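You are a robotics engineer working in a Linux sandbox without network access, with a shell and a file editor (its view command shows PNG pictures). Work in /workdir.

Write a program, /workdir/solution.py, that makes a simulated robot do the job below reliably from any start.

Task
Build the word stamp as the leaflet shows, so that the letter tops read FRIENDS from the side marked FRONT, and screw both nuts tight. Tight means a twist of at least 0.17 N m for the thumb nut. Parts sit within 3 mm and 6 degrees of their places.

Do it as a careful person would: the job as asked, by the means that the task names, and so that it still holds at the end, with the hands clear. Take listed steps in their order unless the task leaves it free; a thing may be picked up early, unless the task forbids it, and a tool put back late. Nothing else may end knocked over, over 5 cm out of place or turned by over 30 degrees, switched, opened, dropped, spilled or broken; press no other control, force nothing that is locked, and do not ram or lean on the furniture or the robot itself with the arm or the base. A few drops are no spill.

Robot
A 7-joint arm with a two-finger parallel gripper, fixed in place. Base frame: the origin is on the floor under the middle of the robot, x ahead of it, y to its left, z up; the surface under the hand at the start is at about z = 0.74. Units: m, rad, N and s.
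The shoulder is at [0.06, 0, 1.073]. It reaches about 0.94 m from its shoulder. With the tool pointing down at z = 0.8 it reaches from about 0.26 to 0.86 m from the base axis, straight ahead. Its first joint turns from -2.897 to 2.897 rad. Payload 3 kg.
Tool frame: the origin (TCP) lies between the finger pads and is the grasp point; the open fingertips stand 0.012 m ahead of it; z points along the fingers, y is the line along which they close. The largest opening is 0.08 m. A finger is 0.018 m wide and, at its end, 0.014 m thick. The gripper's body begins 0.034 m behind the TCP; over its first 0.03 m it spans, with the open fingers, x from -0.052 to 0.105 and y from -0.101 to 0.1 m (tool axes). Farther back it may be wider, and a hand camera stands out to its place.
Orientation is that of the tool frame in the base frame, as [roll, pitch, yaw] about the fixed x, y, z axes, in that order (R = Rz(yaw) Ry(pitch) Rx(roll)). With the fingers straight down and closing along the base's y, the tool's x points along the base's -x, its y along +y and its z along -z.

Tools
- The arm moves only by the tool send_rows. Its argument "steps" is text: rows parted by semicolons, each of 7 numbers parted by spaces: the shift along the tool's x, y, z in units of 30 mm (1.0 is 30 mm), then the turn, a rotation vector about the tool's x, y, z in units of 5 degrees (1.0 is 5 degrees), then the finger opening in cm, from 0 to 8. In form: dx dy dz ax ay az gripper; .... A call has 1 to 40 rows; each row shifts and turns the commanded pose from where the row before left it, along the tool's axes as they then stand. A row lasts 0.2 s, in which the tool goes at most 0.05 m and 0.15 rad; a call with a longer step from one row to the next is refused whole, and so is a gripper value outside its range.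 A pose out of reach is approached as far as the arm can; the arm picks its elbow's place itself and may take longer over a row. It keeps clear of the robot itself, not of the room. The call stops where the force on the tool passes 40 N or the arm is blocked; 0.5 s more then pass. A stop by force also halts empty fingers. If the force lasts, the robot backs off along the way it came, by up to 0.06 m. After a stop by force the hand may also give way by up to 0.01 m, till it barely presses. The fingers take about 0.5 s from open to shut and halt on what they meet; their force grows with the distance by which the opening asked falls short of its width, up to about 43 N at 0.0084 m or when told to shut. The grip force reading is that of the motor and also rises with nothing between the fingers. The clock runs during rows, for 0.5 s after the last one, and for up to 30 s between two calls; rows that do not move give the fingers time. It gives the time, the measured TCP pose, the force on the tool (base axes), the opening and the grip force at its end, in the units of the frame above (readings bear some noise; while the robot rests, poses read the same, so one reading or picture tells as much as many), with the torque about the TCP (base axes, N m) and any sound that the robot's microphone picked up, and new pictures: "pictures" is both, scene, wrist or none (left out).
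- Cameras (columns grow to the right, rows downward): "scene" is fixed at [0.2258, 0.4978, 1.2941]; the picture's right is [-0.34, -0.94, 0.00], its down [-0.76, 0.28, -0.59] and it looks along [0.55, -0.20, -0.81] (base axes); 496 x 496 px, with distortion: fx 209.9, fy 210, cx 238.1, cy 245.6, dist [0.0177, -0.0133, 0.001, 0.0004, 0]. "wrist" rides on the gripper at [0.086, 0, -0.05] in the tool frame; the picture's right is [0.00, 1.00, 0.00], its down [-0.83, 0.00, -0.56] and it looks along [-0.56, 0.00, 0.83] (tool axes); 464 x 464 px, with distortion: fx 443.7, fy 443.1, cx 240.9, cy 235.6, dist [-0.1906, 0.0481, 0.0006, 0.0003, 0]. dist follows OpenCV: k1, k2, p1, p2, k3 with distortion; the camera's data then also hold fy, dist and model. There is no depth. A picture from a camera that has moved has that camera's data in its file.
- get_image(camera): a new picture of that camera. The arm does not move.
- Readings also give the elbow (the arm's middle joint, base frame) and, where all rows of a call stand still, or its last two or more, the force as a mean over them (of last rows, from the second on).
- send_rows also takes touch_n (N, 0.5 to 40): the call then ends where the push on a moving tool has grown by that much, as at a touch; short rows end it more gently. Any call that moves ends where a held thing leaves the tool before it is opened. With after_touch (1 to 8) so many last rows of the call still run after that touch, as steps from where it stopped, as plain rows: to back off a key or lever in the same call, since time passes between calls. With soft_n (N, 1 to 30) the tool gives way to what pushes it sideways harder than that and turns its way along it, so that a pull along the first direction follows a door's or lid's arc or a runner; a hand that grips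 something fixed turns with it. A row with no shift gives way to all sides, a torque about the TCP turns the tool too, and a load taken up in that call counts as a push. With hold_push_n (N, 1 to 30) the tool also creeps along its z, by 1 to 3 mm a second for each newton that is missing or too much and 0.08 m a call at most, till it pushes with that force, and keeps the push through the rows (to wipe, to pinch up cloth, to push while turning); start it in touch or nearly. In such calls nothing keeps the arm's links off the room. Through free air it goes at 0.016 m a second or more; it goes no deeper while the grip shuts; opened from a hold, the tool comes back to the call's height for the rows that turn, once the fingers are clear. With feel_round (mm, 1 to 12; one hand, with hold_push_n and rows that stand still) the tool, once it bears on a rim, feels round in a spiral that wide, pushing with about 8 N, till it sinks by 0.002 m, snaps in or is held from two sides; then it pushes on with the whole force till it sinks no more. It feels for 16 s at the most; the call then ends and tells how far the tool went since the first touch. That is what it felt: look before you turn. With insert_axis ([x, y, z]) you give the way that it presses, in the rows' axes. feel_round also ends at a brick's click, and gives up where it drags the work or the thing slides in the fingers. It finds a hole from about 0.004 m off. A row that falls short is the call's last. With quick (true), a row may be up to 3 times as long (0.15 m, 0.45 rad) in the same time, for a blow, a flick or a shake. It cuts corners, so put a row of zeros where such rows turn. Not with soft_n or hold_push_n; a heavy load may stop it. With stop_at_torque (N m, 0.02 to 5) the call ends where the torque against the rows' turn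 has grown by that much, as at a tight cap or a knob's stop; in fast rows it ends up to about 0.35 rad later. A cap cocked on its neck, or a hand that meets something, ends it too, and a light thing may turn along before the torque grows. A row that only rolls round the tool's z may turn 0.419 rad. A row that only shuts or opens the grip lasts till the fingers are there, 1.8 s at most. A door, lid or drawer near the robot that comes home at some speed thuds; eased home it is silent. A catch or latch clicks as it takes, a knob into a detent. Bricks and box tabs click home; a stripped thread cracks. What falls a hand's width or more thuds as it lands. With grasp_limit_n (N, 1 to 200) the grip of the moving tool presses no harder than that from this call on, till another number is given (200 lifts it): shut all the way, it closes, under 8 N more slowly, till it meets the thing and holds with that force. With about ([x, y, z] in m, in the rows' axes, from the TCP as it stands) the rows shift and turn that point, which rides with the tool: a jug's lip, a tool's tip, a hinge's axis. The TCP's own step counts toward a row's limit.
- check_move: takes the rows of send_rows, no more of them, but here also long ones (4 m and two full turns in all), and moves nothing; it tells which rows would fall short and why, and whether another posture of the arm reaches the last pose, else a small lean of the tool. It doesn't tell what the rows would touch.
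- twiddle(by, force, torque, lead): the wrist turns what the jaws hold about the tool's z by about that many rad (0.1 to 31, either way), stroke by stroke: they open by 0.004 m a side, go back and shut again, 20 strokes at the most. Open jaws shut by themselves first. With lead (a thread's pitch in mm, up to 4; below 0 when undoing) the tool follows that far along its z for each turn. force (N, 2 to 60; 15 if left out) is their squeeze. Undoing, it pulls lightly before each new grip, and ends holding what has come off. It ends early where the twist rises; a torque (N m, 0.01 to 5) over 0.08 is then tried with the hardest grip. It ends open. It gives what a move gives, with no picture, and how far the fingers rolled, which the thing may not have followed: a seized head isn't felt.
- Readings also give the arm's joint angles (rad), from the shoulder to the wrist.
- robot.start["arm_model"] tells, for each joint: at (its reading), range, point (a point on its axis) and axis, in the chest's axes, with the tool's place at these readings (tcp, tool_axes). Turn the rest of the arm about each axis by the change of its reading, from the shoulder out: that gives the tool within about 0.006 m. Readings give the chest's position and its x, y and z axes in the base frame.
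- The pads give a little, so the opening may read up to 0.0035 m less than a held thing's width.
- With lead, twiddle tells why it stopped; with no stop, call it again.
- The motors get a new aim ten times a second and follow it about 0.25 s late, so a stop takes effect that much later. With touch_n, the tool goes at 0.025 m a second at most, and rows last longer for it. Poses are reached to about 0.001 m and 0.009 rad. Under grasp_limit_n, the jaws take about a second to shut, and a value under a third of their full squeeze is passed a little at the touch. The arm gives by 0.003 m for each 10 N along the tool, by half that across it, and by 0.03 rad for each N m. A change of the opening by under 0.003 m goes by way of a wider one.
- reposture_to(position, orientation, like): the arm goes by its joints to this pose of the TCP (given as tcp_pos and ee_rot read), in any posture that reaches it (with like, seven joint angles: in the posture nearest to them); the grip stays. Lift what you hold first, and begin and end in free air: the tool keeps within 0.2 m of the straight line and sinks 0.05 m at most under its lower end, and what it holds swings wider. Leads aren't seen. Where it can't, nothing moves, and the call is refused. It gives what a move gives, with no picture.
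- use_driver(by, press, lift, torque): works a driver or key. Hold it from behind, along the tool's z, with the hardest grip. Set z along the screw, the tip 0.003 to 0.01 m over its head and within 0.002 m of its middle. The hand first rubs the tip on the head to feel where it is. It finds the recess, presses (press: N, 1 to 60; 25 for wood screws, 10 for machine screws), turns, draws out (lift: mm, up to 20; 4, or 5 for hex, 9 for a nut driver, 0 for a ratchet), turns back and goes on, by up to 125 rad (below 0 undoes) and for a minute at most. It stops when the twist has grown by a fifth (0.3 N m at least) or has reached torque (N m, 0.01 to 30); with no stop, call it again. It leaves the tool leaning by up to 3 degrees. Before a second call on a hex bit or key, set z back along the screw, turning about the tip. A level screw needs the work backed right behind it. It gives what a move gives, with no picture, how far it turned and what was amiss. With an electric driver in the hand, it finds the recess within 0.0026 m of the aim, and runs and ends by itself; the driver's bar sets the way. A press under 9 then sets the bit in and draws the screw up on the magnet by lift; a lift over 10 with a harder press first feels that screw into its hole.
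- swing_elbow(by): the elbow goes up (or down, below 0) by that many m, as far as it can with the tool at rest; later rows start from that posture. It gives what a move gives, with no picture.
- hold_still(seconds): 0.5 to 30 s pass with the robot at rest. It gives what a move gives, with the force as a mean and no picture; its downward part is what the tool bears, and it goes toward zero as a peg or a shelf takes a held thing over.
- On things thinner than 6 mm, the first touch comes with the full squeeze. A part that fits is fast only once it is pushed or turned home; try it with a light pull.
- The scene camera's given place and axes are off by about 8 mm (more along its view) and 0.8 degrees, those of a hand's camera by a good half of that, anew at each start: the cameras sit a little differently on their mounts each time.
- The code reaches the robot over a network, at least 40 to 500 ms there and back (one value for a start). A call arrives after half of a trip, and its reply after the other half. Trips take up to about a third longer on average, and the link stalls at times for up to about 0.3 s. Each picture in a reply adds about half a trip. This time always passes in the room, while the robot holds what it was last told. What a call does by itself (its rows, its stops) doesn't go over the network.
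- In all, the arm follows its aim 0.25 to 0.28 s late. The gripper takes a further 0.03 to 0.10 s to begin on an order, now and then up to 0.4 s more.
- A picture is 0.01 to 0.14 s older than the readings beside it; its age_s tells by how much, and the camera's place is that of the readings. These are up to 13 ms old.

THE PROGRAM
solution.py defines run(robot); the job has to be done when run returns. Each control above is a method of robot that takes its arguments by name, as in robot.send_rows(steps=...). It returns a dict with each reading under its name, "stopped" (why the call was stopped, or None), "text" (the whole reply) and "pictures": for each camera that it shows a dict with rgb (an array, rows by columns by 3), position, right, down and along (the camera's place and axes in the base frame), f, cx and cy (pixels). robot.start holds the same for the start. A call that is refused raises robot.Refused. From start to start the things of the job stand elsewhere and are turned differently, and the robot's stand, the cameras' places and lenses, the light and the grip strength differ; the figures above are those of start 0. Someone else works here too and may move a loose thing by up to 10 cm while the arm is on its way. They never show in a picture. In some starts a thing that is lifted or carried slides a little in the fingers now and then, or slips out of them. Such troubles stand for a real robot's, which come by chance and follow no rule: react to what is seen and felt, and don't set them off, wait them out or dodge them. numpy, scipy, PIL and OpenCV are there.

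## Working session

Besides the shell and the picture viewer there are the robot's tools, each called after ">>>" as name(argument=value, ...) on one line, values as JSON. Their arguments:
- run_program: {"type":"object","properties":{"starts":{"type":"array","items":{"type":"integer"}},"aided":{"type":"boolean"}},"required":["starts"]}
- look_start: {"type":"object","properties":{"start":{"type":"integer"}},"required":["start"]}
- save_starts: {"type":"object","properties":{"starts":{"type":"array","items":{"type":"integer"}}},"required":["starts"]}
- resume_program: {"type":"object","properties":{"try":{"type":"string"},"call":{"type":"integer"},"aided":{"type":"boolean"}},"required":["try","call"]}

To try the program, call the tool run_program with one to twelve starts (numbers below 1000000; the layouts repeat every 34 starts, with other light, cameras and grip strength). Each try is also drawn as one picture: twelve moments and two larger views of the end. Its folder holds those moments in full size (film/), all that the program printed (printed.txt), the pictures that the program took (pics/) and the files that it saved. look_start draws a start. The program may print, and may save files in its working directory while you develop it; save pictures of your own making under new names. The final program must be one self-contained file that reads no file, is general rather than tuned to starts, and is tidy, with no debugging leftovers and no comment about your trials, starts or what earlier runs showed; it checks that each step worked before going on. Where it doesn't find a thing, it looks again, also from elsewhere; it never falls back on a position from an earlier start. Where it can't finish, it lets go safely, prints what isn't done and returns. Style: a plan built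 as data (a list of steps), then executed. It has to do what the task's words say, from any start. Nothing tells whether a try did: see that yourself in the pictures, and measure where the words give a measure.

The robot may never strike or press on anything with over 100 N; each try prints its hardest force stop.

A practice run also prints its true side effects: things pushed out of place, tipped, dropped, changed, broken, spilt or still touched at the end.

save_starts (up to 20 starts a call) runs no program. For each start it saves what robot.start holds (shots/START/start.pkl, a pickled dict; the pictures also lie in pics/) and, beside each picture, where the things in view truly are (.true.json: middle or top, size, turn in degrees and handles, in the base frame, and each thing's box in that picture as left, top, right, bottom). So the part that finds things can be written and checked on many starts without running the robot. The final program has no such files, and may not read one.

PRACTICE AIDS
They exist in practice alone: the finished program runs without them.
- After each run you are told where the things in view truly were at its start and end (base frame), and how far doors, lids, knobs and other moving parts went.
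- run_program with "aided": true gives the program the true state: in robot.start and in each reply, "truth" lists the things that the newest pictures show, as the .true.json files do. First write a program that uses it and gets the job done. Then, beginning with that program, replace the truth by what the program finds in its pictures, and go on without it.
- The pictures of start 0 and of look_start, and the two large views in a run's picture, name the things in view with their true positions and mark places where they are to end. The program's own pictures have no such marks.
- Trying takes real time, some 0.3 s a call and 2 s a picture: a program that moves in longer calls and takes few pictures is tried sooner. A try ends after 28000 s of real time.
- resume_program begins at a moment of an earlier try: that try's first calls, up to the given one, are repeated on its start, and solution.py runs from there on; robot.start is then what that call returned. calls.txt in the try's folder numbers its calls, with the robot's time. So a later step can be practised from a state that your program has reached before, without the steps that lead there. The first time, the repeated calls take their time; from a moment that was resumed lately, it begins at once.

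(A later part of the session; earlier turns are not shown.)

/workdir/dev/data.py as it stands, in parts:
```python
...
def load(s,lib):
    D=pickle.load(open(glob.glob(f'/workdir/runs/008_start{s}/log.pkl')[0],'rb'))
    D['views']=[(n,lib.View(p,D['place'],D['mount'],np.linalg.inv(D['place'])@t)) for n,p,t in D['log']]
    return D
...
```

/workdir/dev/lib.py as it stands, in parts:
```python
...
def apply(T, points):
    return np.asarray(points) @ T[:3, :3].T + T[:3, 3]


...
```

View /workdir/dev/a.png

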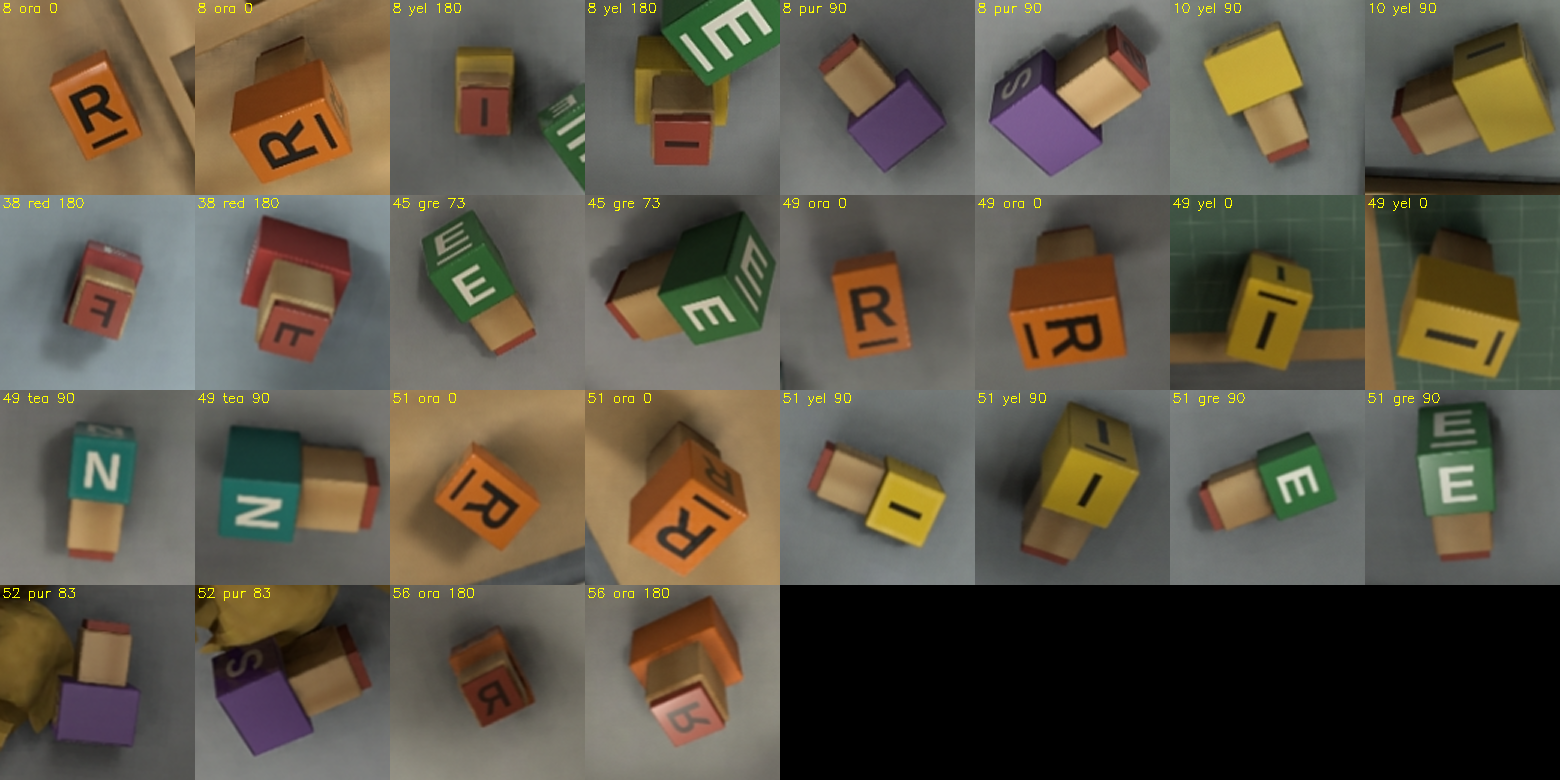

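```bash
cd /workdir; ls; ls src dev runs; wc -l src/*; cat src/a_base.py src/b_kit.py src/c_view.py
```

```text
dev
pics
runs
shots
solution.py
src
start0
dev:
a.png
b.png
base.py
collect.py
data.py
geo.py
geo2.py
lay.py
lib.py
mont.py
ov.py
rect.py
t_board.py
t_cal.py
top.py
x0.npy

runs:
002_start1
004_start0
005_start14
006_start0
007_start10
007_start8
008_start10
008_start38
008_start45
008_start49
008_start51
008_start52
008_start56
008_start8

src:
a_base.py
b_kit.py
c_view.py
e_arm.py
f_bench.py
g_setup.py
  111 src/a_base.py
   35 src/b_kit.py
  211 src/c_view.py
  119 src/e_arm.py
   72 src/f_bench.py
   15 src/g_setup.py
  563 total
"""Builds the word stamp FRIENDS: seven letter pegs, the handle bar and two thumb nuts.

Poses are 4 x 4 matrices in the bench frame. Its origin is the middle of the letter frame's top,
x runs along the word, y away from the FRONT side and z up. Lengths are in m, angles in degrees.
"""
from dataclasses import dataclass, field
from itertools import product

import cv2
import numpy as np
from numpy.linalg import inv, norm
from scipy.spatial.transform import Rotation


class Trouble(Exception):
    """A step did not work out."""


# ---------------------------------------------------------------- geometry

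def pose(axes=np.eye(3), origin=(0, 0, 0)):
    T = np.eye(4)
    T[:3, :3], T[:3, 3] = axes, origin
    return T


def shift(x=0.0, y=0.0, z=0.0):
    return pose(origin=(x, y, z))


def turn(axis, angle):
    return pose(Rotation.from_euler(axis, angle, degrees=True).as_matrix())


def twist(d):
    """The pose given by a shift (m) and a rotation vector (rad)."""
    return pose(cv2.Rodrigues(np.array(d[3:6], float))[0], d[:3])


def rotvec(T):
    return Rotation.from_matrix(T[..., :3, :3]).as_rotvec()


def apply(T, points):
    return np.asarray(points) @ T[:3, :3].T + T[:3, 3]


def unit(v):
    return v / np.maximum(norm(v, axis=-1, keepdims=True), 1e-12)


def angle_between(a, b):
    return np.degrees(np.arccos(np.clip(np.sum(unit(a) * unit(b), -1), -1, 1)))


def heading_of(v):
    return np.degrees(np.arctan2(v[1], v[0]))


def wrap(angle):
    return (angle + 180) % 360 - 180


def hand_pose(point, heading, lean=0.0):
    """Fingers down at point, the camera facing heading; a positive lean lifts the camera's side."""
    return shift(*point) @ turn("z", heading) @ turn("y", 180 + lean)


def span(*limits):
    """A box (pose, half sizes) from its x, y and z ranges."""
    low, high = np.array(limits, float).T
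    return shift(*(low + high) / 2), (high - low) / 2


def placed(T, boxes):
    return [(T @ B, half) for B, half in boxes]


def skin(boxes, step):
    """Points that cover the faces of boxes."""
    points = []
    for B, half in boxes:
        ticks = [np.linspace(-h, h, int(np.ceil(2 * h / step)) + 1) for h in half]
        grid = np.stack(np.meshgrid(*ticks), -1).reshape(-1, 3)
        points.append(apply(B, grid[np.isclose(abs(grid), half).any(1)]))
    return np.vstack(points)


def distance(points, boxes):
    """The least distance from any of the points to any of the boxes."""
    low, high, least = points.min(0), points.max(0), 0.05
    for B, half in boxes:
        reach = abs(B[:3, :3]) @ half + least
        if np.all(B[:3, 3] + reach > low) and np.all(B[:3, 3] - reach < high):
            outside = np.maximum(abs((points - B[:3, 3]) @ B[:3, :3]) - half, 0)
            least = min(least, np.sqrt(np.einsum("ij,ij->i", outside, outside).min()))
    return least


def hidden(points, eye, boxes):
    """Which points have one of the boxes between them and the eye."""
    covered = np.zeros(len(points), bool)
    for B, half in boxes:
        start = (points - B[:3, 3]) @ B[:3, :3]
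        way = (eye - points) @ B[:3, :3] + 1e-12
        a, b = (1e-4 - half - start) / way, (half - 1e-4 - start) / way
        leave = np.maximum(a, b).min(1)
        covered |= (np.minimum(a, b).max(1) < leave) & (leave > 0)
    return covered


# ---------------------------------------------------------------- the kit's dimensions

BOARD_Z, TABLE_Z = -0.030, -0.039
SOCKET_PITCH, SOCKET_HALF = 0.0195, 0.00765
STUD_X, STUD_TOP = 0.092, 0.045
FRAME = span((-0.108, 0.108), (-0.018, 0.018), (-0.014, 0))
BOARD = span((-0.37, 0.37), (-0.105, 0.175), (TABLE_Z - 0.02, BOARD_Z))
TABLE = span((-2, 2), (-2, 2), (TABLE_Z - 0.2, TABLE_Z))
MAT = span((-0.11, 0.11), (-0.093, 0.163), (TABLE_Z, BOARD_Z))
PLATE = span((-0.13, 0.13), (-0.042, 0.042), (BOARD_Z, -0.022))
CLAMP = span((-0.118, 0.118), (-0.028, 0.028), (BOARD_Z, -0.004))
STUDS = [span((x - 0.003, x + 0.003), (-0.003, 0.003), (0, STUD_TOP)) for x in (-STUD_X, STUD_X)]
RACKS = [span((-0.345, end), (y - 0.016, y + 0.016), (BOARD_Z, -0.018))
         for y, end in ((-0.05, -0.15), (0.02, -0.15), (0.09, -0.254))]
RACK_SLOTS = [(x, y) for y, n in ((-0.05, 4), (0.02, 4), (0.09, 2)) for x in -0.326 + 0.0522 * np.arange(n)]
PINS = [span((x - 0.002, x + 0.002), (-0.042, -0.038), (BOARD_Z, -0.019)) for x in (0.20, 0.27)]
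FIXTURES = [FRAME, PLATE, CLAMP, *STUDS, *RACKS, *PINS]

# The hand, in the tool frame.
CAMERA = pose([[0, -0.828, -0.56], [1, 0, 0], [0, -0.56, 0.828]], (0.086, 0, -0.05))
HAND_BODY = skin([span((-0.022, 0.022), (-0.102, 0.102), (-0.06, -0.034)),
                  span((-0.032, 0.032), (-0.102, 0.102), (-0.16, -0.06)),
                  span((-0.053, -0.03), (-0.025, 0.025), (-0.095, -0.047)),
                  (CAMERA @ shift(z=-0.011), np.array([0.02, 0.014, 0.013]))], 0.006)
HAND_NECK = skin([span((-0.047, 0.047), (-0.047, 0.047), (-0.29, -0.1))], 0.02)


def fingers(gap):
    """The two fingers as boxes in the tool frame."""
    finger = [span((-0.009, 0.009), (gap / 2, gap / 2 + 0.014), (-0.012, 0.012)),
              span((-0.0105, 0.0105), (gap / 2 + 0.002, gap / 2 + 0.021), (-0.022, -0.012)),
              span((-0.0105, 0.0105), (gap / 2, gap / 2 + 0.027), (-0.036, -0.022))]
    return finger + placed(turn("z", 180), finger)


# ---------------------------------------------------------------- pictures

class View:
    """A picture with its camera's pose. mount corrects the given pose, in the camera's axes."""

    def __init__(self, picture, place=np.eye(4), mount=np.zeros(6), tool=None, gap=0.08):
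        self.picture, self.tool = picture, tool
        self.rgb = picture["rgb"].astype(np.float32)
        self.given = pose(np.c_[picture["right"], picture["down"], picture["along"]], picture["position"])
        self.focal = np.array([picture["f"], picture.get("fy", picture["f"])])
        self.centre = np.array([picture["cx"], picture["cy"]])
        self.dist = np.array(picture.get("dist", np.zeros(5)), float)
        self.fingers = [] if tool is None else placed(tool, fingers(gap))
        self.locate(place, mount)

    def locate(self, place, mount):
        self.pose = inv(place) @ self.given @ twist(mount)
        self.eye = self.pose[:3, 3]
        return self

    def project(self, points):
        d = (np.asarray(points) - self.eye) @ self.pose[:3, :3]
        depth = np.maximum(d[..., 2], 1e-3)
        x, y = d[..., 0] / depth, d[..., 1] / depth
        k1, k2, p1, p2, k3 = self.dist
        r = np.minimum(x * x + y * y, 3.0)
        gain = 1 + r * (k1 + r * (k2 + r * k3))
        bent = [x * gain + 2 * p1 * x * y + p2 * (r + 2 * x * x), y * gain + p1 * (r + 2 * y * y) + 2 * p2 * x * y]
        return np.stack(bent, -1) * self.focal + self.centre

    def ray(self, pixel):
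        flat = (np.array(pixel, float) - self.centre) / self.focal
        x, y = cv2.undistortPoints(flat.reshape(1, 1, 2), np.eye(3), self.dist).ravel()
        return unit(self.pose[:3, :3] @ [x, y, 1])

    def on_level(self, pixel, z):
        way = self.ray(pixel)
        return self.eye + way * (z - self.eye[2]) / min(way[2], -0.05)

    def scale(self, point):
        """Pixels per metre at a point."""
        return self.focal[0] / norm(point - self.eye)

    def inside(self, pixels, margin=4):
        return np.all((pixels > margin) & (pixels < np.array(self.rgb.shape[1::-1]) - margin), -1)

    def shows(self, points, margin=4):
        points = np.reshape(points, (-1, 3))
        wide = [(B, half + 0.002) for B, half in self.fingers]
        return self.inside(self.project(points), margin) & ~hidden(points, self.eye, wide)

    def rectify(self, image, xs, ys, z):
        """The image as seen from above on the level z; rows follow ys, columns xs."""
        X, Y = np.meshgrid(xs, ys)
        return sample(image, self.project(np.stack([X, Y, np.full_like(X, z)], -1)), cv2.BORDER_CONSTANT)


def sample(image, pixels, border=cv2.BORDER_REPLICATE):
    grid = pixels.astype(np.float32).reshape(len(pixels), -1, 2)
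    values = cv2.remap(image, grid, None, cv2.INTER_LINEAR, borderMode=border)
    return values.reshape(pixels.shape[:-1] + image.shape[2:])


def warmth(rgb):
    return (rgb[..., 0] - rgb[..., 2]) / (rgb.sum(-1) + 40)


def greenness(rgb):
    return (rgb[..., 1] - rgb[..., 0]) / (rgb.sum(-1) + 40)


def rectangle(half_x, half_y, z=0.0, step=0.004):
    """Points along a level rectangle, their tangents and their outward normals."""
    points, outs = [], []
    for (out, along, depth, length), sign in product((([1, 0, 0], [0, 1, 0], half_x, half_y),
                                                      ([0, 1, 0], [1, 0, 0], half_y, half_x)), (-1, 1)):
        for t in np.linspace(0.002 - length, length - 0.002, max(4, int(2 * length / step))):
            points.append(sign * depth * np.array(out) + t * np.array(along) + [0, 0, z])
            outs.append(sign * np.array(out, float))
    return np.array(points), np.cross(outs, [0, 0, 1]), np.array(outs)


def edge_pixels(view, points, tangents, outs):
    """Where edge points show, and the picture's direction across each edge, toward outs."""
    pixels = view.project(points)
    across = unit(view.project(points + 1e-4 * tangents) - pixels)[:, ::-1] * [1, -1]
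    outward = np.sum(across * (view.project(points + 1e-4 * outs) - pixels), 1)
    return pixels, across * np.where(outward < 0, -1, 1)[:, None]


def profiles(image, pixels, across, offsets):
    line = pixels[:, None] + offsets[:, None] * across[:, None]
    along = (across[:, ::-1] * [1, -1])[:, None]
    return sum(sample(image, line + k * along) for k in (-1, 0, 1)) / 3


def peak(strength, offsets):
    """The offset and height of each row's peak."""
    rows, i = np.arange(len(strength)), np.clip(strength.argmax(1), 1, strength.shape[1] - 2)
    a, b, c = strength[rows, i - 1], strength[rows, i], strength[rows, i + 1]
    part = np.clip(0.5 * (a - c) / np.minimum(a - 2 * b + c, -1e-6), -1, 1)
    return offsets[i] + part * (offsets[1] - offsets[0]), b


def falling_edges(signal, pixels, across, reach):
    """Near each pixel, the place where the signal falls most steeply, and that fall."""
    offsets = np.arange(-reach, reach + 0.01, 0.5)
    fall = profiles(signal, pixels, across, offsets - 1) - profiles(signal, pixels, across, offsets + 1)
    offset, strength = peak(fall, offsets)
    return pixels + offset[:, None] * across, strength


def best_overlay(signal, pixels, across, reach, zooms=(1.0,), spins=(0.0,)):
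    """Shifts, zooms and spins an outline in the picture till the signal falls across it the most."""
    smooth = cv2.GaussianBlur(signal, (0, 0), 1.5)
    slope = np.dstack([cv2.Sobel(smooth, cv2.CV_32F, 1, 0), cv2.Sobel(smooth, cv2.CV_32F, 0, 1)]) / 8
    ticks = np.arange(-reach, reach + 0.1, 2.0)
    moves = np.stack(np.meshgrid(ticks, ticks), -1).reshape(-1, 1, 2)
    middle, best = pixels.mean(0), (-np.inf, pixels)
    for zoom, spin in product(zooms, spins):
        trials = middle + zoom * (pixels - middle) @ turn("z", spin)[:2, :2].T + moves
        fall = -np.sum(sample(slope, trials, cv2.BORDER_CONSTANT) * across, -1)
        score = np.tanh(fall / 4).mean(1)
        if score.max() > best[0]:
            best = (score.max(), trials[score.argmax()])
    return best[1]


def robust_fit(residuals, spreads, tolerance):
    """The change of some parameters, each with its expected spread, that suits the residuals best."""
    spreads = np.asarray(spreads, float)
    d = np.zeros(len(spreads))
    for _ in range(2):
        base = residuals(d * spreads) / tolerance
        J = np.stack([(residuals((d + 1e-3 * e) * spreads) / tolerance - base) / 1e-3 for e in np.eye(len(d))], 1)
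        step = np.zeros(len(d))
        for slack in (16, 8, 4, 2, 1, 1, 1, 1):
            weighed = J.T / (1 + (base + J @ step) ** 2 / slack)
            step = -np.linalg.solve(weighed @ J + np.eye(len(d)), weighed @ base + d)
        d += step
    return d * spreads


# ---------------------------------------------------------------- finding the board and the frame

def find_board(view, z):
    """The bench frame as a picture in the base frame shows it (wooden board, green mat), and how well."""
    cell, size = 0.006, 70
    xs, ys = np.arange(-0.7, 1.5, cell), np.arange(-1.4, 1.4, cell)
    seen = view.rectify(np.ones(view.rgb.shape[:2], np.float32), xs, ys, z) > 0.99
    maps = []
    for feature in (warmth(view.rgb), greenness(view.rgb)):
        flat = view.rectify(feature, xs, ys, z)
        maps.append(np.where(seen, flat - np.median(flat[seen]), 0).astype(np.float32))
    ticks = np.arange(-size, size + 1) * cell
    grid = np.stack([*np.meshgrid(ticks, ticks), np.zeros((len(ticks),) * 2)], -1)
    X, Y = np.meshgrid(xs[size:-size], ys[size:-size])
    best = (-np.inf, None)
    for yaw in range(-180, 180, 2):
        local = apply(turn("z", -yaw), grid)

        def within(box, margin=0.0):
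            return np.all(abs(local - box[0][:3, 3])[..., :2] < box[1][:2] + margin, -1)

        mat, metal = within(MAT) & ~within(PLATE), within(PLATE)
        wood, around = within(BOARD) & ~mat & ~metal, within(BOARD, 0.04) & ~within(BOARD)
        warm = wood / wood.sum() - 0.5 * around / around.sum() - 0.5 * mat / mat.sum()
        green = mat / mat.sum() - 0.5 * wood / wood.sum() - 0.25 * (around / around.sum() + metal / metal.sum())
        score = sum(cv2.matchTemplate(m, t.astype(np.float32), cv2.TM_CCORR) for m, t in zip(maps, (warm, 2 * green)))
        back = turn("z", yaw)[:2, 1]
        score[(X * back[0] + Y * back[1] < 0) | (np.hypot(X, Y) > 1.0)] = -1
        i = np.unravel_index(score.argmax(), score.shape)
        if score[i] > best[0]:
            best = (score[i], shift(X[i], Y[i], z - BOARD_Z) @ turn("z", yaw))
    return best[1], best[0]


def frame_outline():
    """The edges of the frame's top face, the sockets' among them."""
    parts = [rectangle(*FRAME[1][:2], step=0.007)]
    for k in range(-3, 4):
        points, tangents, outs = rectangle(SOCKET_HALF, SOCKET_HALF)
        parts.append((points + [k * SOCKET_PITCH, 0, 0], tangents, -outs))
    return [np.vstack(p) for p in zip(*parts)]


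def fit_frame(views, place, mount, reach):
    """Fits the frame's place and the wrist camera's mount together; also gives the share of edges met."""
    outline = frame_outline()
    signals = [v.rgb[..., 0] - v.rgb[..., 2] for v in views]
    for stage, near in enumerate((4, 4, 3, 2)):
        marks = []
        for view, signal in zip(views, signals):
            pixels, across = edge_pixels(view.locate(place, mount), *outline)
            if stage == 0:
                pixels = best_overlay(signal, pixels, across, reach, (0.94, 0.97, 1, 1.03, 1.06),
                                      np.arange(-4, 5, 2) if reach > 30 else (-1, 0, 1))
            found, strength = falling_edges(signal, pixels, across, near)
            use = view.inside(pixels) & (strength > 3)
            marks.append((view, outline[0][use], found[use], across[use]))

        def misses(d):
            T, m = place @ twist([*d[:3], 0, 0, d[3]]), mount + d[4:]
            return np.concatenate([np.sum((v.locate(T, m).project(p) - f) * n, 1) for v, p, f, n in marks])

        d = robust_fit(misses, [0.02, 0.02, 0.004, 0.05, *[0.004] * 3, *[0.006] * 3], 3.0 if stage == 0 else 0.5)
        share = np.sum(abs(misses(d)) < 1) / (len(views) * len(outline[0]))
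        place, mount = place @ twist([*d[:3], 0, 0, d[3]]), mount + d[4:]
    return place, mount, share
```

```bash
cd /workdir; cat src/e_arm.py src/f_bench.py src/g_setup.py dev/collect.py dev/data.py dev/mont.py
```

```text
# ---------------------------------------------------------------- the arm

class Arm:
    """Moves the tool to poses in the bench frame and takes pictures."""

    def __init__(self, robot):
        self.robot, self.state = robot, robot.start
        self.place, self.mount = np.eye(4), np.zeros(6)
        self.opening = min(self.state["finger_gap"], 0.08)
        self.aim = self.measured()
        model = robot.start["arm_model"]
        chest = pose(np.transpose(robot.start["chest axes"]), robot.start["chest position"])
        self.rest, self.limits = np.array(model["at"]), np.array(model["range"])
        self.pivots, self.axes = apply(chest, model["point"]), unit(np.array(model["axis"]) @ chest[:3, :3].T)
        self.rest_tool = chest @ pose(Rotation.from_matrix(np.transpose(model["tool_axes"])).as_matrix(), model["tcp"])

    def measured(self):
        """The tool's pose in the base frame."""
        return pose(Rotation.from_euler("xyz", self.state["ee_rot"]).as_matrix(), self.state["tcp_pos"])

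    @property
    def tool(self):
        return inv(self.place) @ self.measured()

    @property
    def gap(self):
        return self.state["finger_gap"]

    @property
    def joints(self):
        return np.array(self.state["joint angles"])

    def forward(self, joints):
        """Tool poses, joint points and joint axes in the base frame, for rows of joint angles."""
        T, points, axes = np.tile(np.eye(4), (len(joints), 1, 1)), [], []
        for i, (pivot, axis) in enumerate(zip(self.pivots, self.axes)):
            points.append(T[:, :3, :3] @ pivot + T[:, :3, 3])
            axes.append(T[:, :3, :3] @ axis)
            step = np.tile(np.eye(4), (len(joints), 1, 1))
            step[:, :3, :3] = Rotation.from_rotvec(np.outer(joints[:, i] - self.rest[i], axis)).as_matrix()
            step[:, :3, 3] = pivot - step[:, :3, :3] @ pivot
            T = T @ step
        return T @ self.rest_tool, np.stack(points, 1), np.stack(axes, 1)

    def solve(self, poses):
        """Elbow-up joint angles for tool poses, and which of the poses they reach with room to spare."""
        goal = self.place @ np.asarray(poses)
        q = np.tile([0, 0.5, 0, 1.9, 0, 0.8, 0.0], (len(goal), 1))
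        q[:, 0] = np.arctan2(goal[:, 1, 3], goal[:, 0, 3])
        middle = self.limits[6].mean()
        q[:, 6] = (q[:, 0] - np.arctan2(-goal[:, 0, 1], goal[:, 1, 1]) - middle + np.pi) % (2 * np.pi) - np.pi + middle
        low, high = self.limits[:, 0] + 0.1, self.limits[:, 1] - 0.1
        low[3] = 0.68
        for k in range(32):
            T, points, axes = self.forward(q)
            miss = np.hstack([goal[:, :3, 3] - T[:, :3, 3], 0.3 * rotvec(goal @ inv(T))])
            J = np.concatenate([np.cross(axes, T[:, None, :3, 3] - points), 0.3 * axes], 2)
            pull = np.array([0, 0, 1e-3, 0, 3e-4, 0, 0]) * (k < 18)
            normal = J @ J.transpose(0, 2, 1) + np.diag(pull + (2e-3 if k < 18 else 1e-4))
            step = np.linalg.solve(normal, J @ miss[..., None] - (pull * q)[..., None])[..., 0]
            q = np.clip(q + step * np.minimum(1, 0.4 / (abs(step).max(1, keepdims=True) + 1e-9)), low, high)
        return q, (norm(miss, axis=1) < 0.001) & (abs(q[:, 2]) < 0.9)

    def wrist(self, joints):
        """Points around the arm's wrist, in the bench frame."""
        centre = apply(inv(self.place), self.forward(joints[None])[1][0, 4])
        return centre + 0.085 * unit(np.array([d for d in product((-1, 0, 1), repeat=3) if any(d)], float))

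    def send(self, rows, **options):
        self.state = self.robot.send_rows(steps=";".join(rows), **options)
        return self.state["stopped"]

    def row(self, move=np.zeros(3), spin=np.zeros(3)):
        return " ".join(f"{v:.5f}" for v in (*move / 0.03, *np.degrees(spin) / 5, self.opening * 100))

    def move(self, goal, step=0.03, **options):
        """Goes straight to a pose, by at most step a row. Tells why it stopped short, if it did."""
        goal = self.place @ goal
        way, spin = goal[:3, 3] - self.aim[:3, 3], rotvec(inv(self.aim) @ goal)
        count = int(np.clip(np.ceil(max(norm(way) / step, norm(spin) / 0.1)), 1, 40))
        rows = [self.row((self.aim @ twist([0, 0, 0, *spin * k / count]))[:3, :3].T @ way / count, spin / count)
                for k in range(count)]
        stopped = self.send(rows, **options)
        self.aim = self.measured() if stopped else goal
        return stopped

    def settle(self, goal, tolerance=0.0004):
        """Goes to a pose and trims away what the readings show to be left."""
        stopped = self.move(goal, 0.01)
        for _ in range(5):
            miss = goal @ inv(self.tool)
            way, spin = goal[:3, 3] - self.tool[:3, 3], rotvec(miss)
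            if stopped or (norm(way[:2]) < tolerance and abs(way[2]) < 0.001 and norm(spin) < 0.005):
                break
            aim = inv(self.place) @ self.aim
            stopped = self.move(pose(twist([0, 0, 0, *0.7 * spin])[:3, :3] @ aim[:3, :3], aim[:3, 3] + 0.7 * way))
        return stopped

    def nudge(self, way, step=0.01, **options):
        """Shifts the commanded pose."""
        return self.move(shift(*way) @ inv(self.place) @ self.aim, step, **options)

    def grip(self, opening, **options):
        self.opening = float(np.clip(opening, 0, 0.08))
        self.send([self.row()] * 3, **options)

    def swing(self, goal, joints):
        """Goes to a pose by the joints."""
        goal = self.place @ goal
        self.state = self.robot.reposture_to(position=goal[:3, 3].tolist(), like=joints.tolist(),
                                             orientation=Rotation.from_matrix(goal[:3, :3]).as_euler("xyz").tolist())
        self.aim = self.measured() if self.state["stopped"] else goal
        return self.state["stopped"]

    def look(self):
        picture = self.robot.get_image(camera="wrist")["pictures"]["wrist"]
        return View(picture, self.place, self.mount, self.tool, self.gap)


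# ---------------------------------------------------------------- getting about

class Bench:
    """What is known of the things on the table, and safe ways for the arm among them."""

    def __init__(self, robot):
        self.robot, self.arm = robot, Arm(robot)
        self.things = {}
        self.surroundings = [(shift(0, 0.285, 0.094) @ turn("x", 54), np.array([0.26, 0.17, 0.012])),
                             span((-0.5, 0.5), (-0.3, 0.45), (TABLE_Z, 0.02))]
        self.held = None
        self.grasp = None

    def obstacles(self, but=()):
        boxes = FIXTURES + self.surroundings
        for thing in self.things.values():
            if thing.pose is not None and thing is not self.held and not any(thing is other for other in but):
                boxes = boxes + thing.boxes()
        return boxes

    def hand_points(self, gap):
        return np.vstack([HAND_BODY, HAND_NECK, skin(fingers(gap), 0.003)])

    def moving_points(self):
        points = self.hand_points(self.arm.gap)
        if self.held is None:
            return points
        return np.vstack([points, skin(placed(self.grasp, self.held.shape), 0.005)])

    def room(self, tool, joints, points, boxes):
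        return distance(np.vstack([apply(tool, points), self.arm.wrist(joints)]), boxes)

    def path_is_clear(self, start, end, margin):
        points, boxes = self.moving_points(), self.obstacles() + [TABLE, BOARD]
        path = np.linspace(start, end, int(abs(end - start).max() / 0.06) + 3)
        tools = inv(self.arm.place) @ self.arm.forward(path)[0]
        rooms = [self.room(T, q, points, boxes) for T, q in zip(tools, path)]
        return min(rooms) >= min(margin, 0.9 * rooms[0], 0.9 * rooms[-1])

    def travel(self, goal):
        """Brings the hand through free air to a pose, going up first where the direct way is too tight."""
        arm, here = self.arm, self.arm.tool
        for height in (-1.0, 0.11, 0.16, 0.22):
            stops = [shift(z=height - T[2, 3]) @ T for T in (here, goal) if height - T[2, 3] > 0.01] + [goal]
            joints, reached = arm.solve(stops)
            stops, joints = [T for T, ok in zip(stops, reached) if ok], joints[reached]
            if reached[-1] and all(self.path_is_clear(a, b, 0.025) for a, b in zip([arm.joints, *joints], joints)):
                break
        else:
            raise Trouble("no clear way for the arm")
        for T, q in zip(stops, joints):
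            try:
                stopped = arm.swing(T, q)
            except self.robot.Refused:
                stopped = arm.move(T) or norm(arm.tool[:3, 3] - T[:3, 3]) > 0.01
            if stopped:
                raise Trouble(f"the arm stopped on its way ({stopped})")

    def look_at(self, target, far, heading, lean):
        """Takes a picture of a point from as near to the wished side and slant as the arm can."""
        options = [(h, l) for h in heading + np.arange(-180, 180, 15) for l in range(-30, 41, 10)]
        options.sort(key=lambda o: abs(o[0] - heading) / 4 + abs(o[1] - lean))
        poses = [hand_pose(target, *o) @ pose(CAMERA[:3, :3]) @ shift(z=-far) @ inv(CAMERA) for o in options]
        joints, reached = self.arm.solve(poses)
        points, boxes = self.moving_points(), self.obstacles() + [TABLE, BOARD]
        for T, q, ok in zip(poses, joints, reached):
            if ok and self.room(T, q, points, boxes) > 0.025:
                self.travel(T)
                return self.arm.look()
        raise Trouble("no place to look from")


def find_frame(bench):
    """Finds the board in the scene picture, then the frame and the wrist camera's mount from close by."""
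    arm = bench.arm
    arm.place, _ = find_board(View(bench.robot.start["pictures"]["scene"]), 0.749)
    first = bench.look_at((0, 0.03, BOARD_Z), 0.42, 90, 20)
    arm.place, _ = find_board(View(first.picture), 0.749)
    arm.place, _, share = fit_frame([first], arm.place, arm.mount, 32)
    print("first", share)
    views = [first] + [bench.look_at((x, y, 0), 0.22, heading, lean) for x, y, heading, lean in (
        (0.06, 0, 90, 20), (-0.06, 0, 90, -10), (-0.03, 0.04, 180, 10), (0.03, -0.04, 0, 10))]
    arm.place, arm.mount, share = fit_frame(views, arm.place, arm.mount, 28)
    print("frame", arm.place[:3, 3].round(4), heading_of(arm.place[:, 0]), (arm.mount * [1e3, 1e3, 1e3, 57, 57, 57]).round(2), share)
    return views


import pickle
def run(robot):
    b=Bench(robot); arm=b.arm; truth={}; log=[]
    def note(tr):
        for t in tr or []:
            truth[t['name']+(str(round(t['centre'][1]*50)) if 'nut' in t['name'] else '')]=t
    note(robot.start.get('truth'))
    gi=robot.get_image
    def look():
        r=gi(camera='wrist'); note(r.get('truth'))
        return View(r['pictures']['wrist'],arm.place,arm.mount,arm.tool,arm.gap)
    arm.look=look
    arm.grip(0.08)
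    views=find_frame(b); log+=[('cal',v.picture,arm.place@v.tool) for v in views]
    for x,y,h in ((0.28,-0.15,90),(0.28,0.08,90),(-0.04,0.08,90),(-0.36,0.08,90),(-0.36,-0.15,90),(-0.04,-0.15,90)):
        v=b.look_at((x,y,TABLE_Z),0.42,h,20); log.append(('survey',v.picture,arm.place@v.tool))
    b.surroundings=b.surroundings[:1]
    rng=np.random.default_rng(int(robot.start['tcp_pos'][0]*1e4))
    for name,t in list(truth.items()):
        n=name.split()[0]
        if n in ('orange','yellow','handle','thumb') or (t.get('tilt') and 'peg' in name) or (n in 'red green teal blue purple'.split() and rng.random()<0.35):
            p=apply(inv(arm.place),t['centre']); h=rng.uniform(0,180)
            for far,hh,l in ((0.3 if n=='handle' else 0.2,h,20),(0.25 if n=='handle' else 0.17,h+rng.choice([-90,90]),0))[:1 if n=='thumb' else 2]:
                try: v=b.look_at(p,far,hh,l); log.append((name,v.picture,arm.place@v.tool))
                except Trouble as e: print(name,e)
    pickle.dump(dict(log=log,truth=truth,place=arm.place,mount=arm.mount),open('log.pkl','wb'))
import sys,pickle,time,glob; sys.path.insert(0,'/workdir/dev')
import numpy as np
np.set_printoptions(suppress=True,linewidth=200)
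def load(s,lib):
    D=pickle.load(open(glob.glob(f'/workdir/runs/008_start{s}/log.pkl')[0],'rb'))
    D['views']=[(n,lib.View(p,D['place'],D['mount'],np.linalg.inv(D['place'])@t)) for n,p,t in D['log']]
    return D
STARTS=(8,10,38,45,49,51,52,56)
import sys,cv2,numpy as np
out=sys.argv[1]; cols=int(sys.argv[2]); sc=float(sys.argv[3]); fs=sys.argv[4:]
ims=[]
for f in fs:
    im=cv2.imread(f); im=cv2.resize(im,None,fx=sc,fy=sc,interpolation=cv2.INTER_CUBIC if sc>1 else cv2.INTER_AREA)
    cv2.putText(im,f.split('/')[-1][:14],(2,12),0,0.45,(0,255,255),1); ims.append(im)
h=max(i.shape[0] for i in ims);w=max(i.shape[1] for i in ims)
rows=(len(ims)+cols-1)//cols
M=np.zeros((rows*h,cols*w,3),np.uint8)
for k,i in enumerate(ims): M[k//cols*h:k//cols*h+i.shape[0],k%cols*w:k%cols*w+i.shape[1]]=i
cv2.imwrite(out,M)
```

```bash
cd /workdir; cat > dev/m1.py <<'E'
import sys; sys.path.insert(0,'/workdir/dev')
import lib,data,cv2,numpy as np
s=int(sys.argv[1]); kind=sys.argv[2]
D=data.load(s,lib)
ims=[(n,v.picture['rgb'][...,::-1].copy()) for n,v in D['views'] if (n==kind if kind!='close' else n not in('cal','survey'))]
for n,i in ims: cv2.putText(i,n[:20],(2,12),0,0.45,(0,255,255),1)
cols=3 if len(ims)<=6 else 4
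ims=[i for n,i in ims][:12]
while len(ims)%cols: ims.append(ims[0]*0)
M=np.vstack([np.hstack(ims[i:i+cols]) for i in range(0,len(ims),cols)])
cv2.imwrite('dev/a.png',M)
for k,t in D['truth'].items(): print(k, np.round(lib.apply(np.linalg.inv(D['place']),t['centre']),3), np.round(t['size'],4), t.get('yaw'), t.get('tilt'))
E
python dev/m1.py 8 survey; cp dev/a.png dev/b.png; python dev/m1.py 8 close >/dev/null
```

```text
red letter peg [-0.133  0.093 -0.011] [0.018 0.024 0.037] 82.0 0
orange letter peg [-0.212  0.054 -0.011] [0.018 0.024 0.037] 178.0 0
yellow letter peg [-0.435  0.045 -0.02 ] [0.018 0.024 0.037] -31.0 180
green letter peg [-0.458  0.025 -0.02 ] [0.018 0.024 0.037] 6.0 0
teal letter peg [-0.08   0.119 -0.011] [0.018 0.024 0.037] 15.0 0
blue letter peg [-0.357  0.005 -0.011] [0.018 0.024 0.037] 93.0 0
purple letter peg [-0.442 -0.067 -0.029] [0.018 0.024 0.037] 111.0 90
handle bar [ 0.116  0.113 -0.013] [0.216 0.028 0.032] -107.0 0
thumb nut-22 [ 0.2   -0.04  -0.022] [0.022 0.022 0.015] 90.0 0
thumb nut-25 [ 0.27  -0.04  -0.022] [0.022 0.022 0.015] 90.0 0
letter frame [-0.001 -0.     0.016] [0.216 0.036 0.059] -90.0 0
word stamp board [-0.001  0.035 -0.021] [0.74  0.28  0.034] -90.0 0
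word stamp leaflet [-0.014  0.308  0.095] [0.42  0.193 0.265] -90.0 0
grey letter peg [-0.274  0.019 -0.011] [0.018 0.024 0.037] -90.0 0
pink letter peg [-0.273 -0.051 -0.011] [0.018 0.024 0.037] -90.0 0
black letter peg [-0.274  0.089 -0.011] [0.018 0.024 0.037] -90.0 0Traceback (most recent call last):
  File "/workdir/dev/m1.py", line 12, in <module>
    for k,t in D['truth'].items(): print(k, np.round(lib.apply(np.linalg.inv(D['place']),t['centre']),3), np.round(t['size'],4), t.get('yaw'), t.get('tilt'))
                                                                                                                   ~^^^^^^^^
KeyError: 'size'
Traceback (most recent call last):
  File "/workdir/dev/m1.py", line 12, in <module>
    for k,t in D['truth'].items(): print(k, np.round(lib.apply(np.linalg.inv(D['place']),t['centre']),3), np.round(t['size'],4), t.get('yaw'), t.get('tilt'))
                                                                                                                   ~^^^^^^^^
KeyError: 'size'
```

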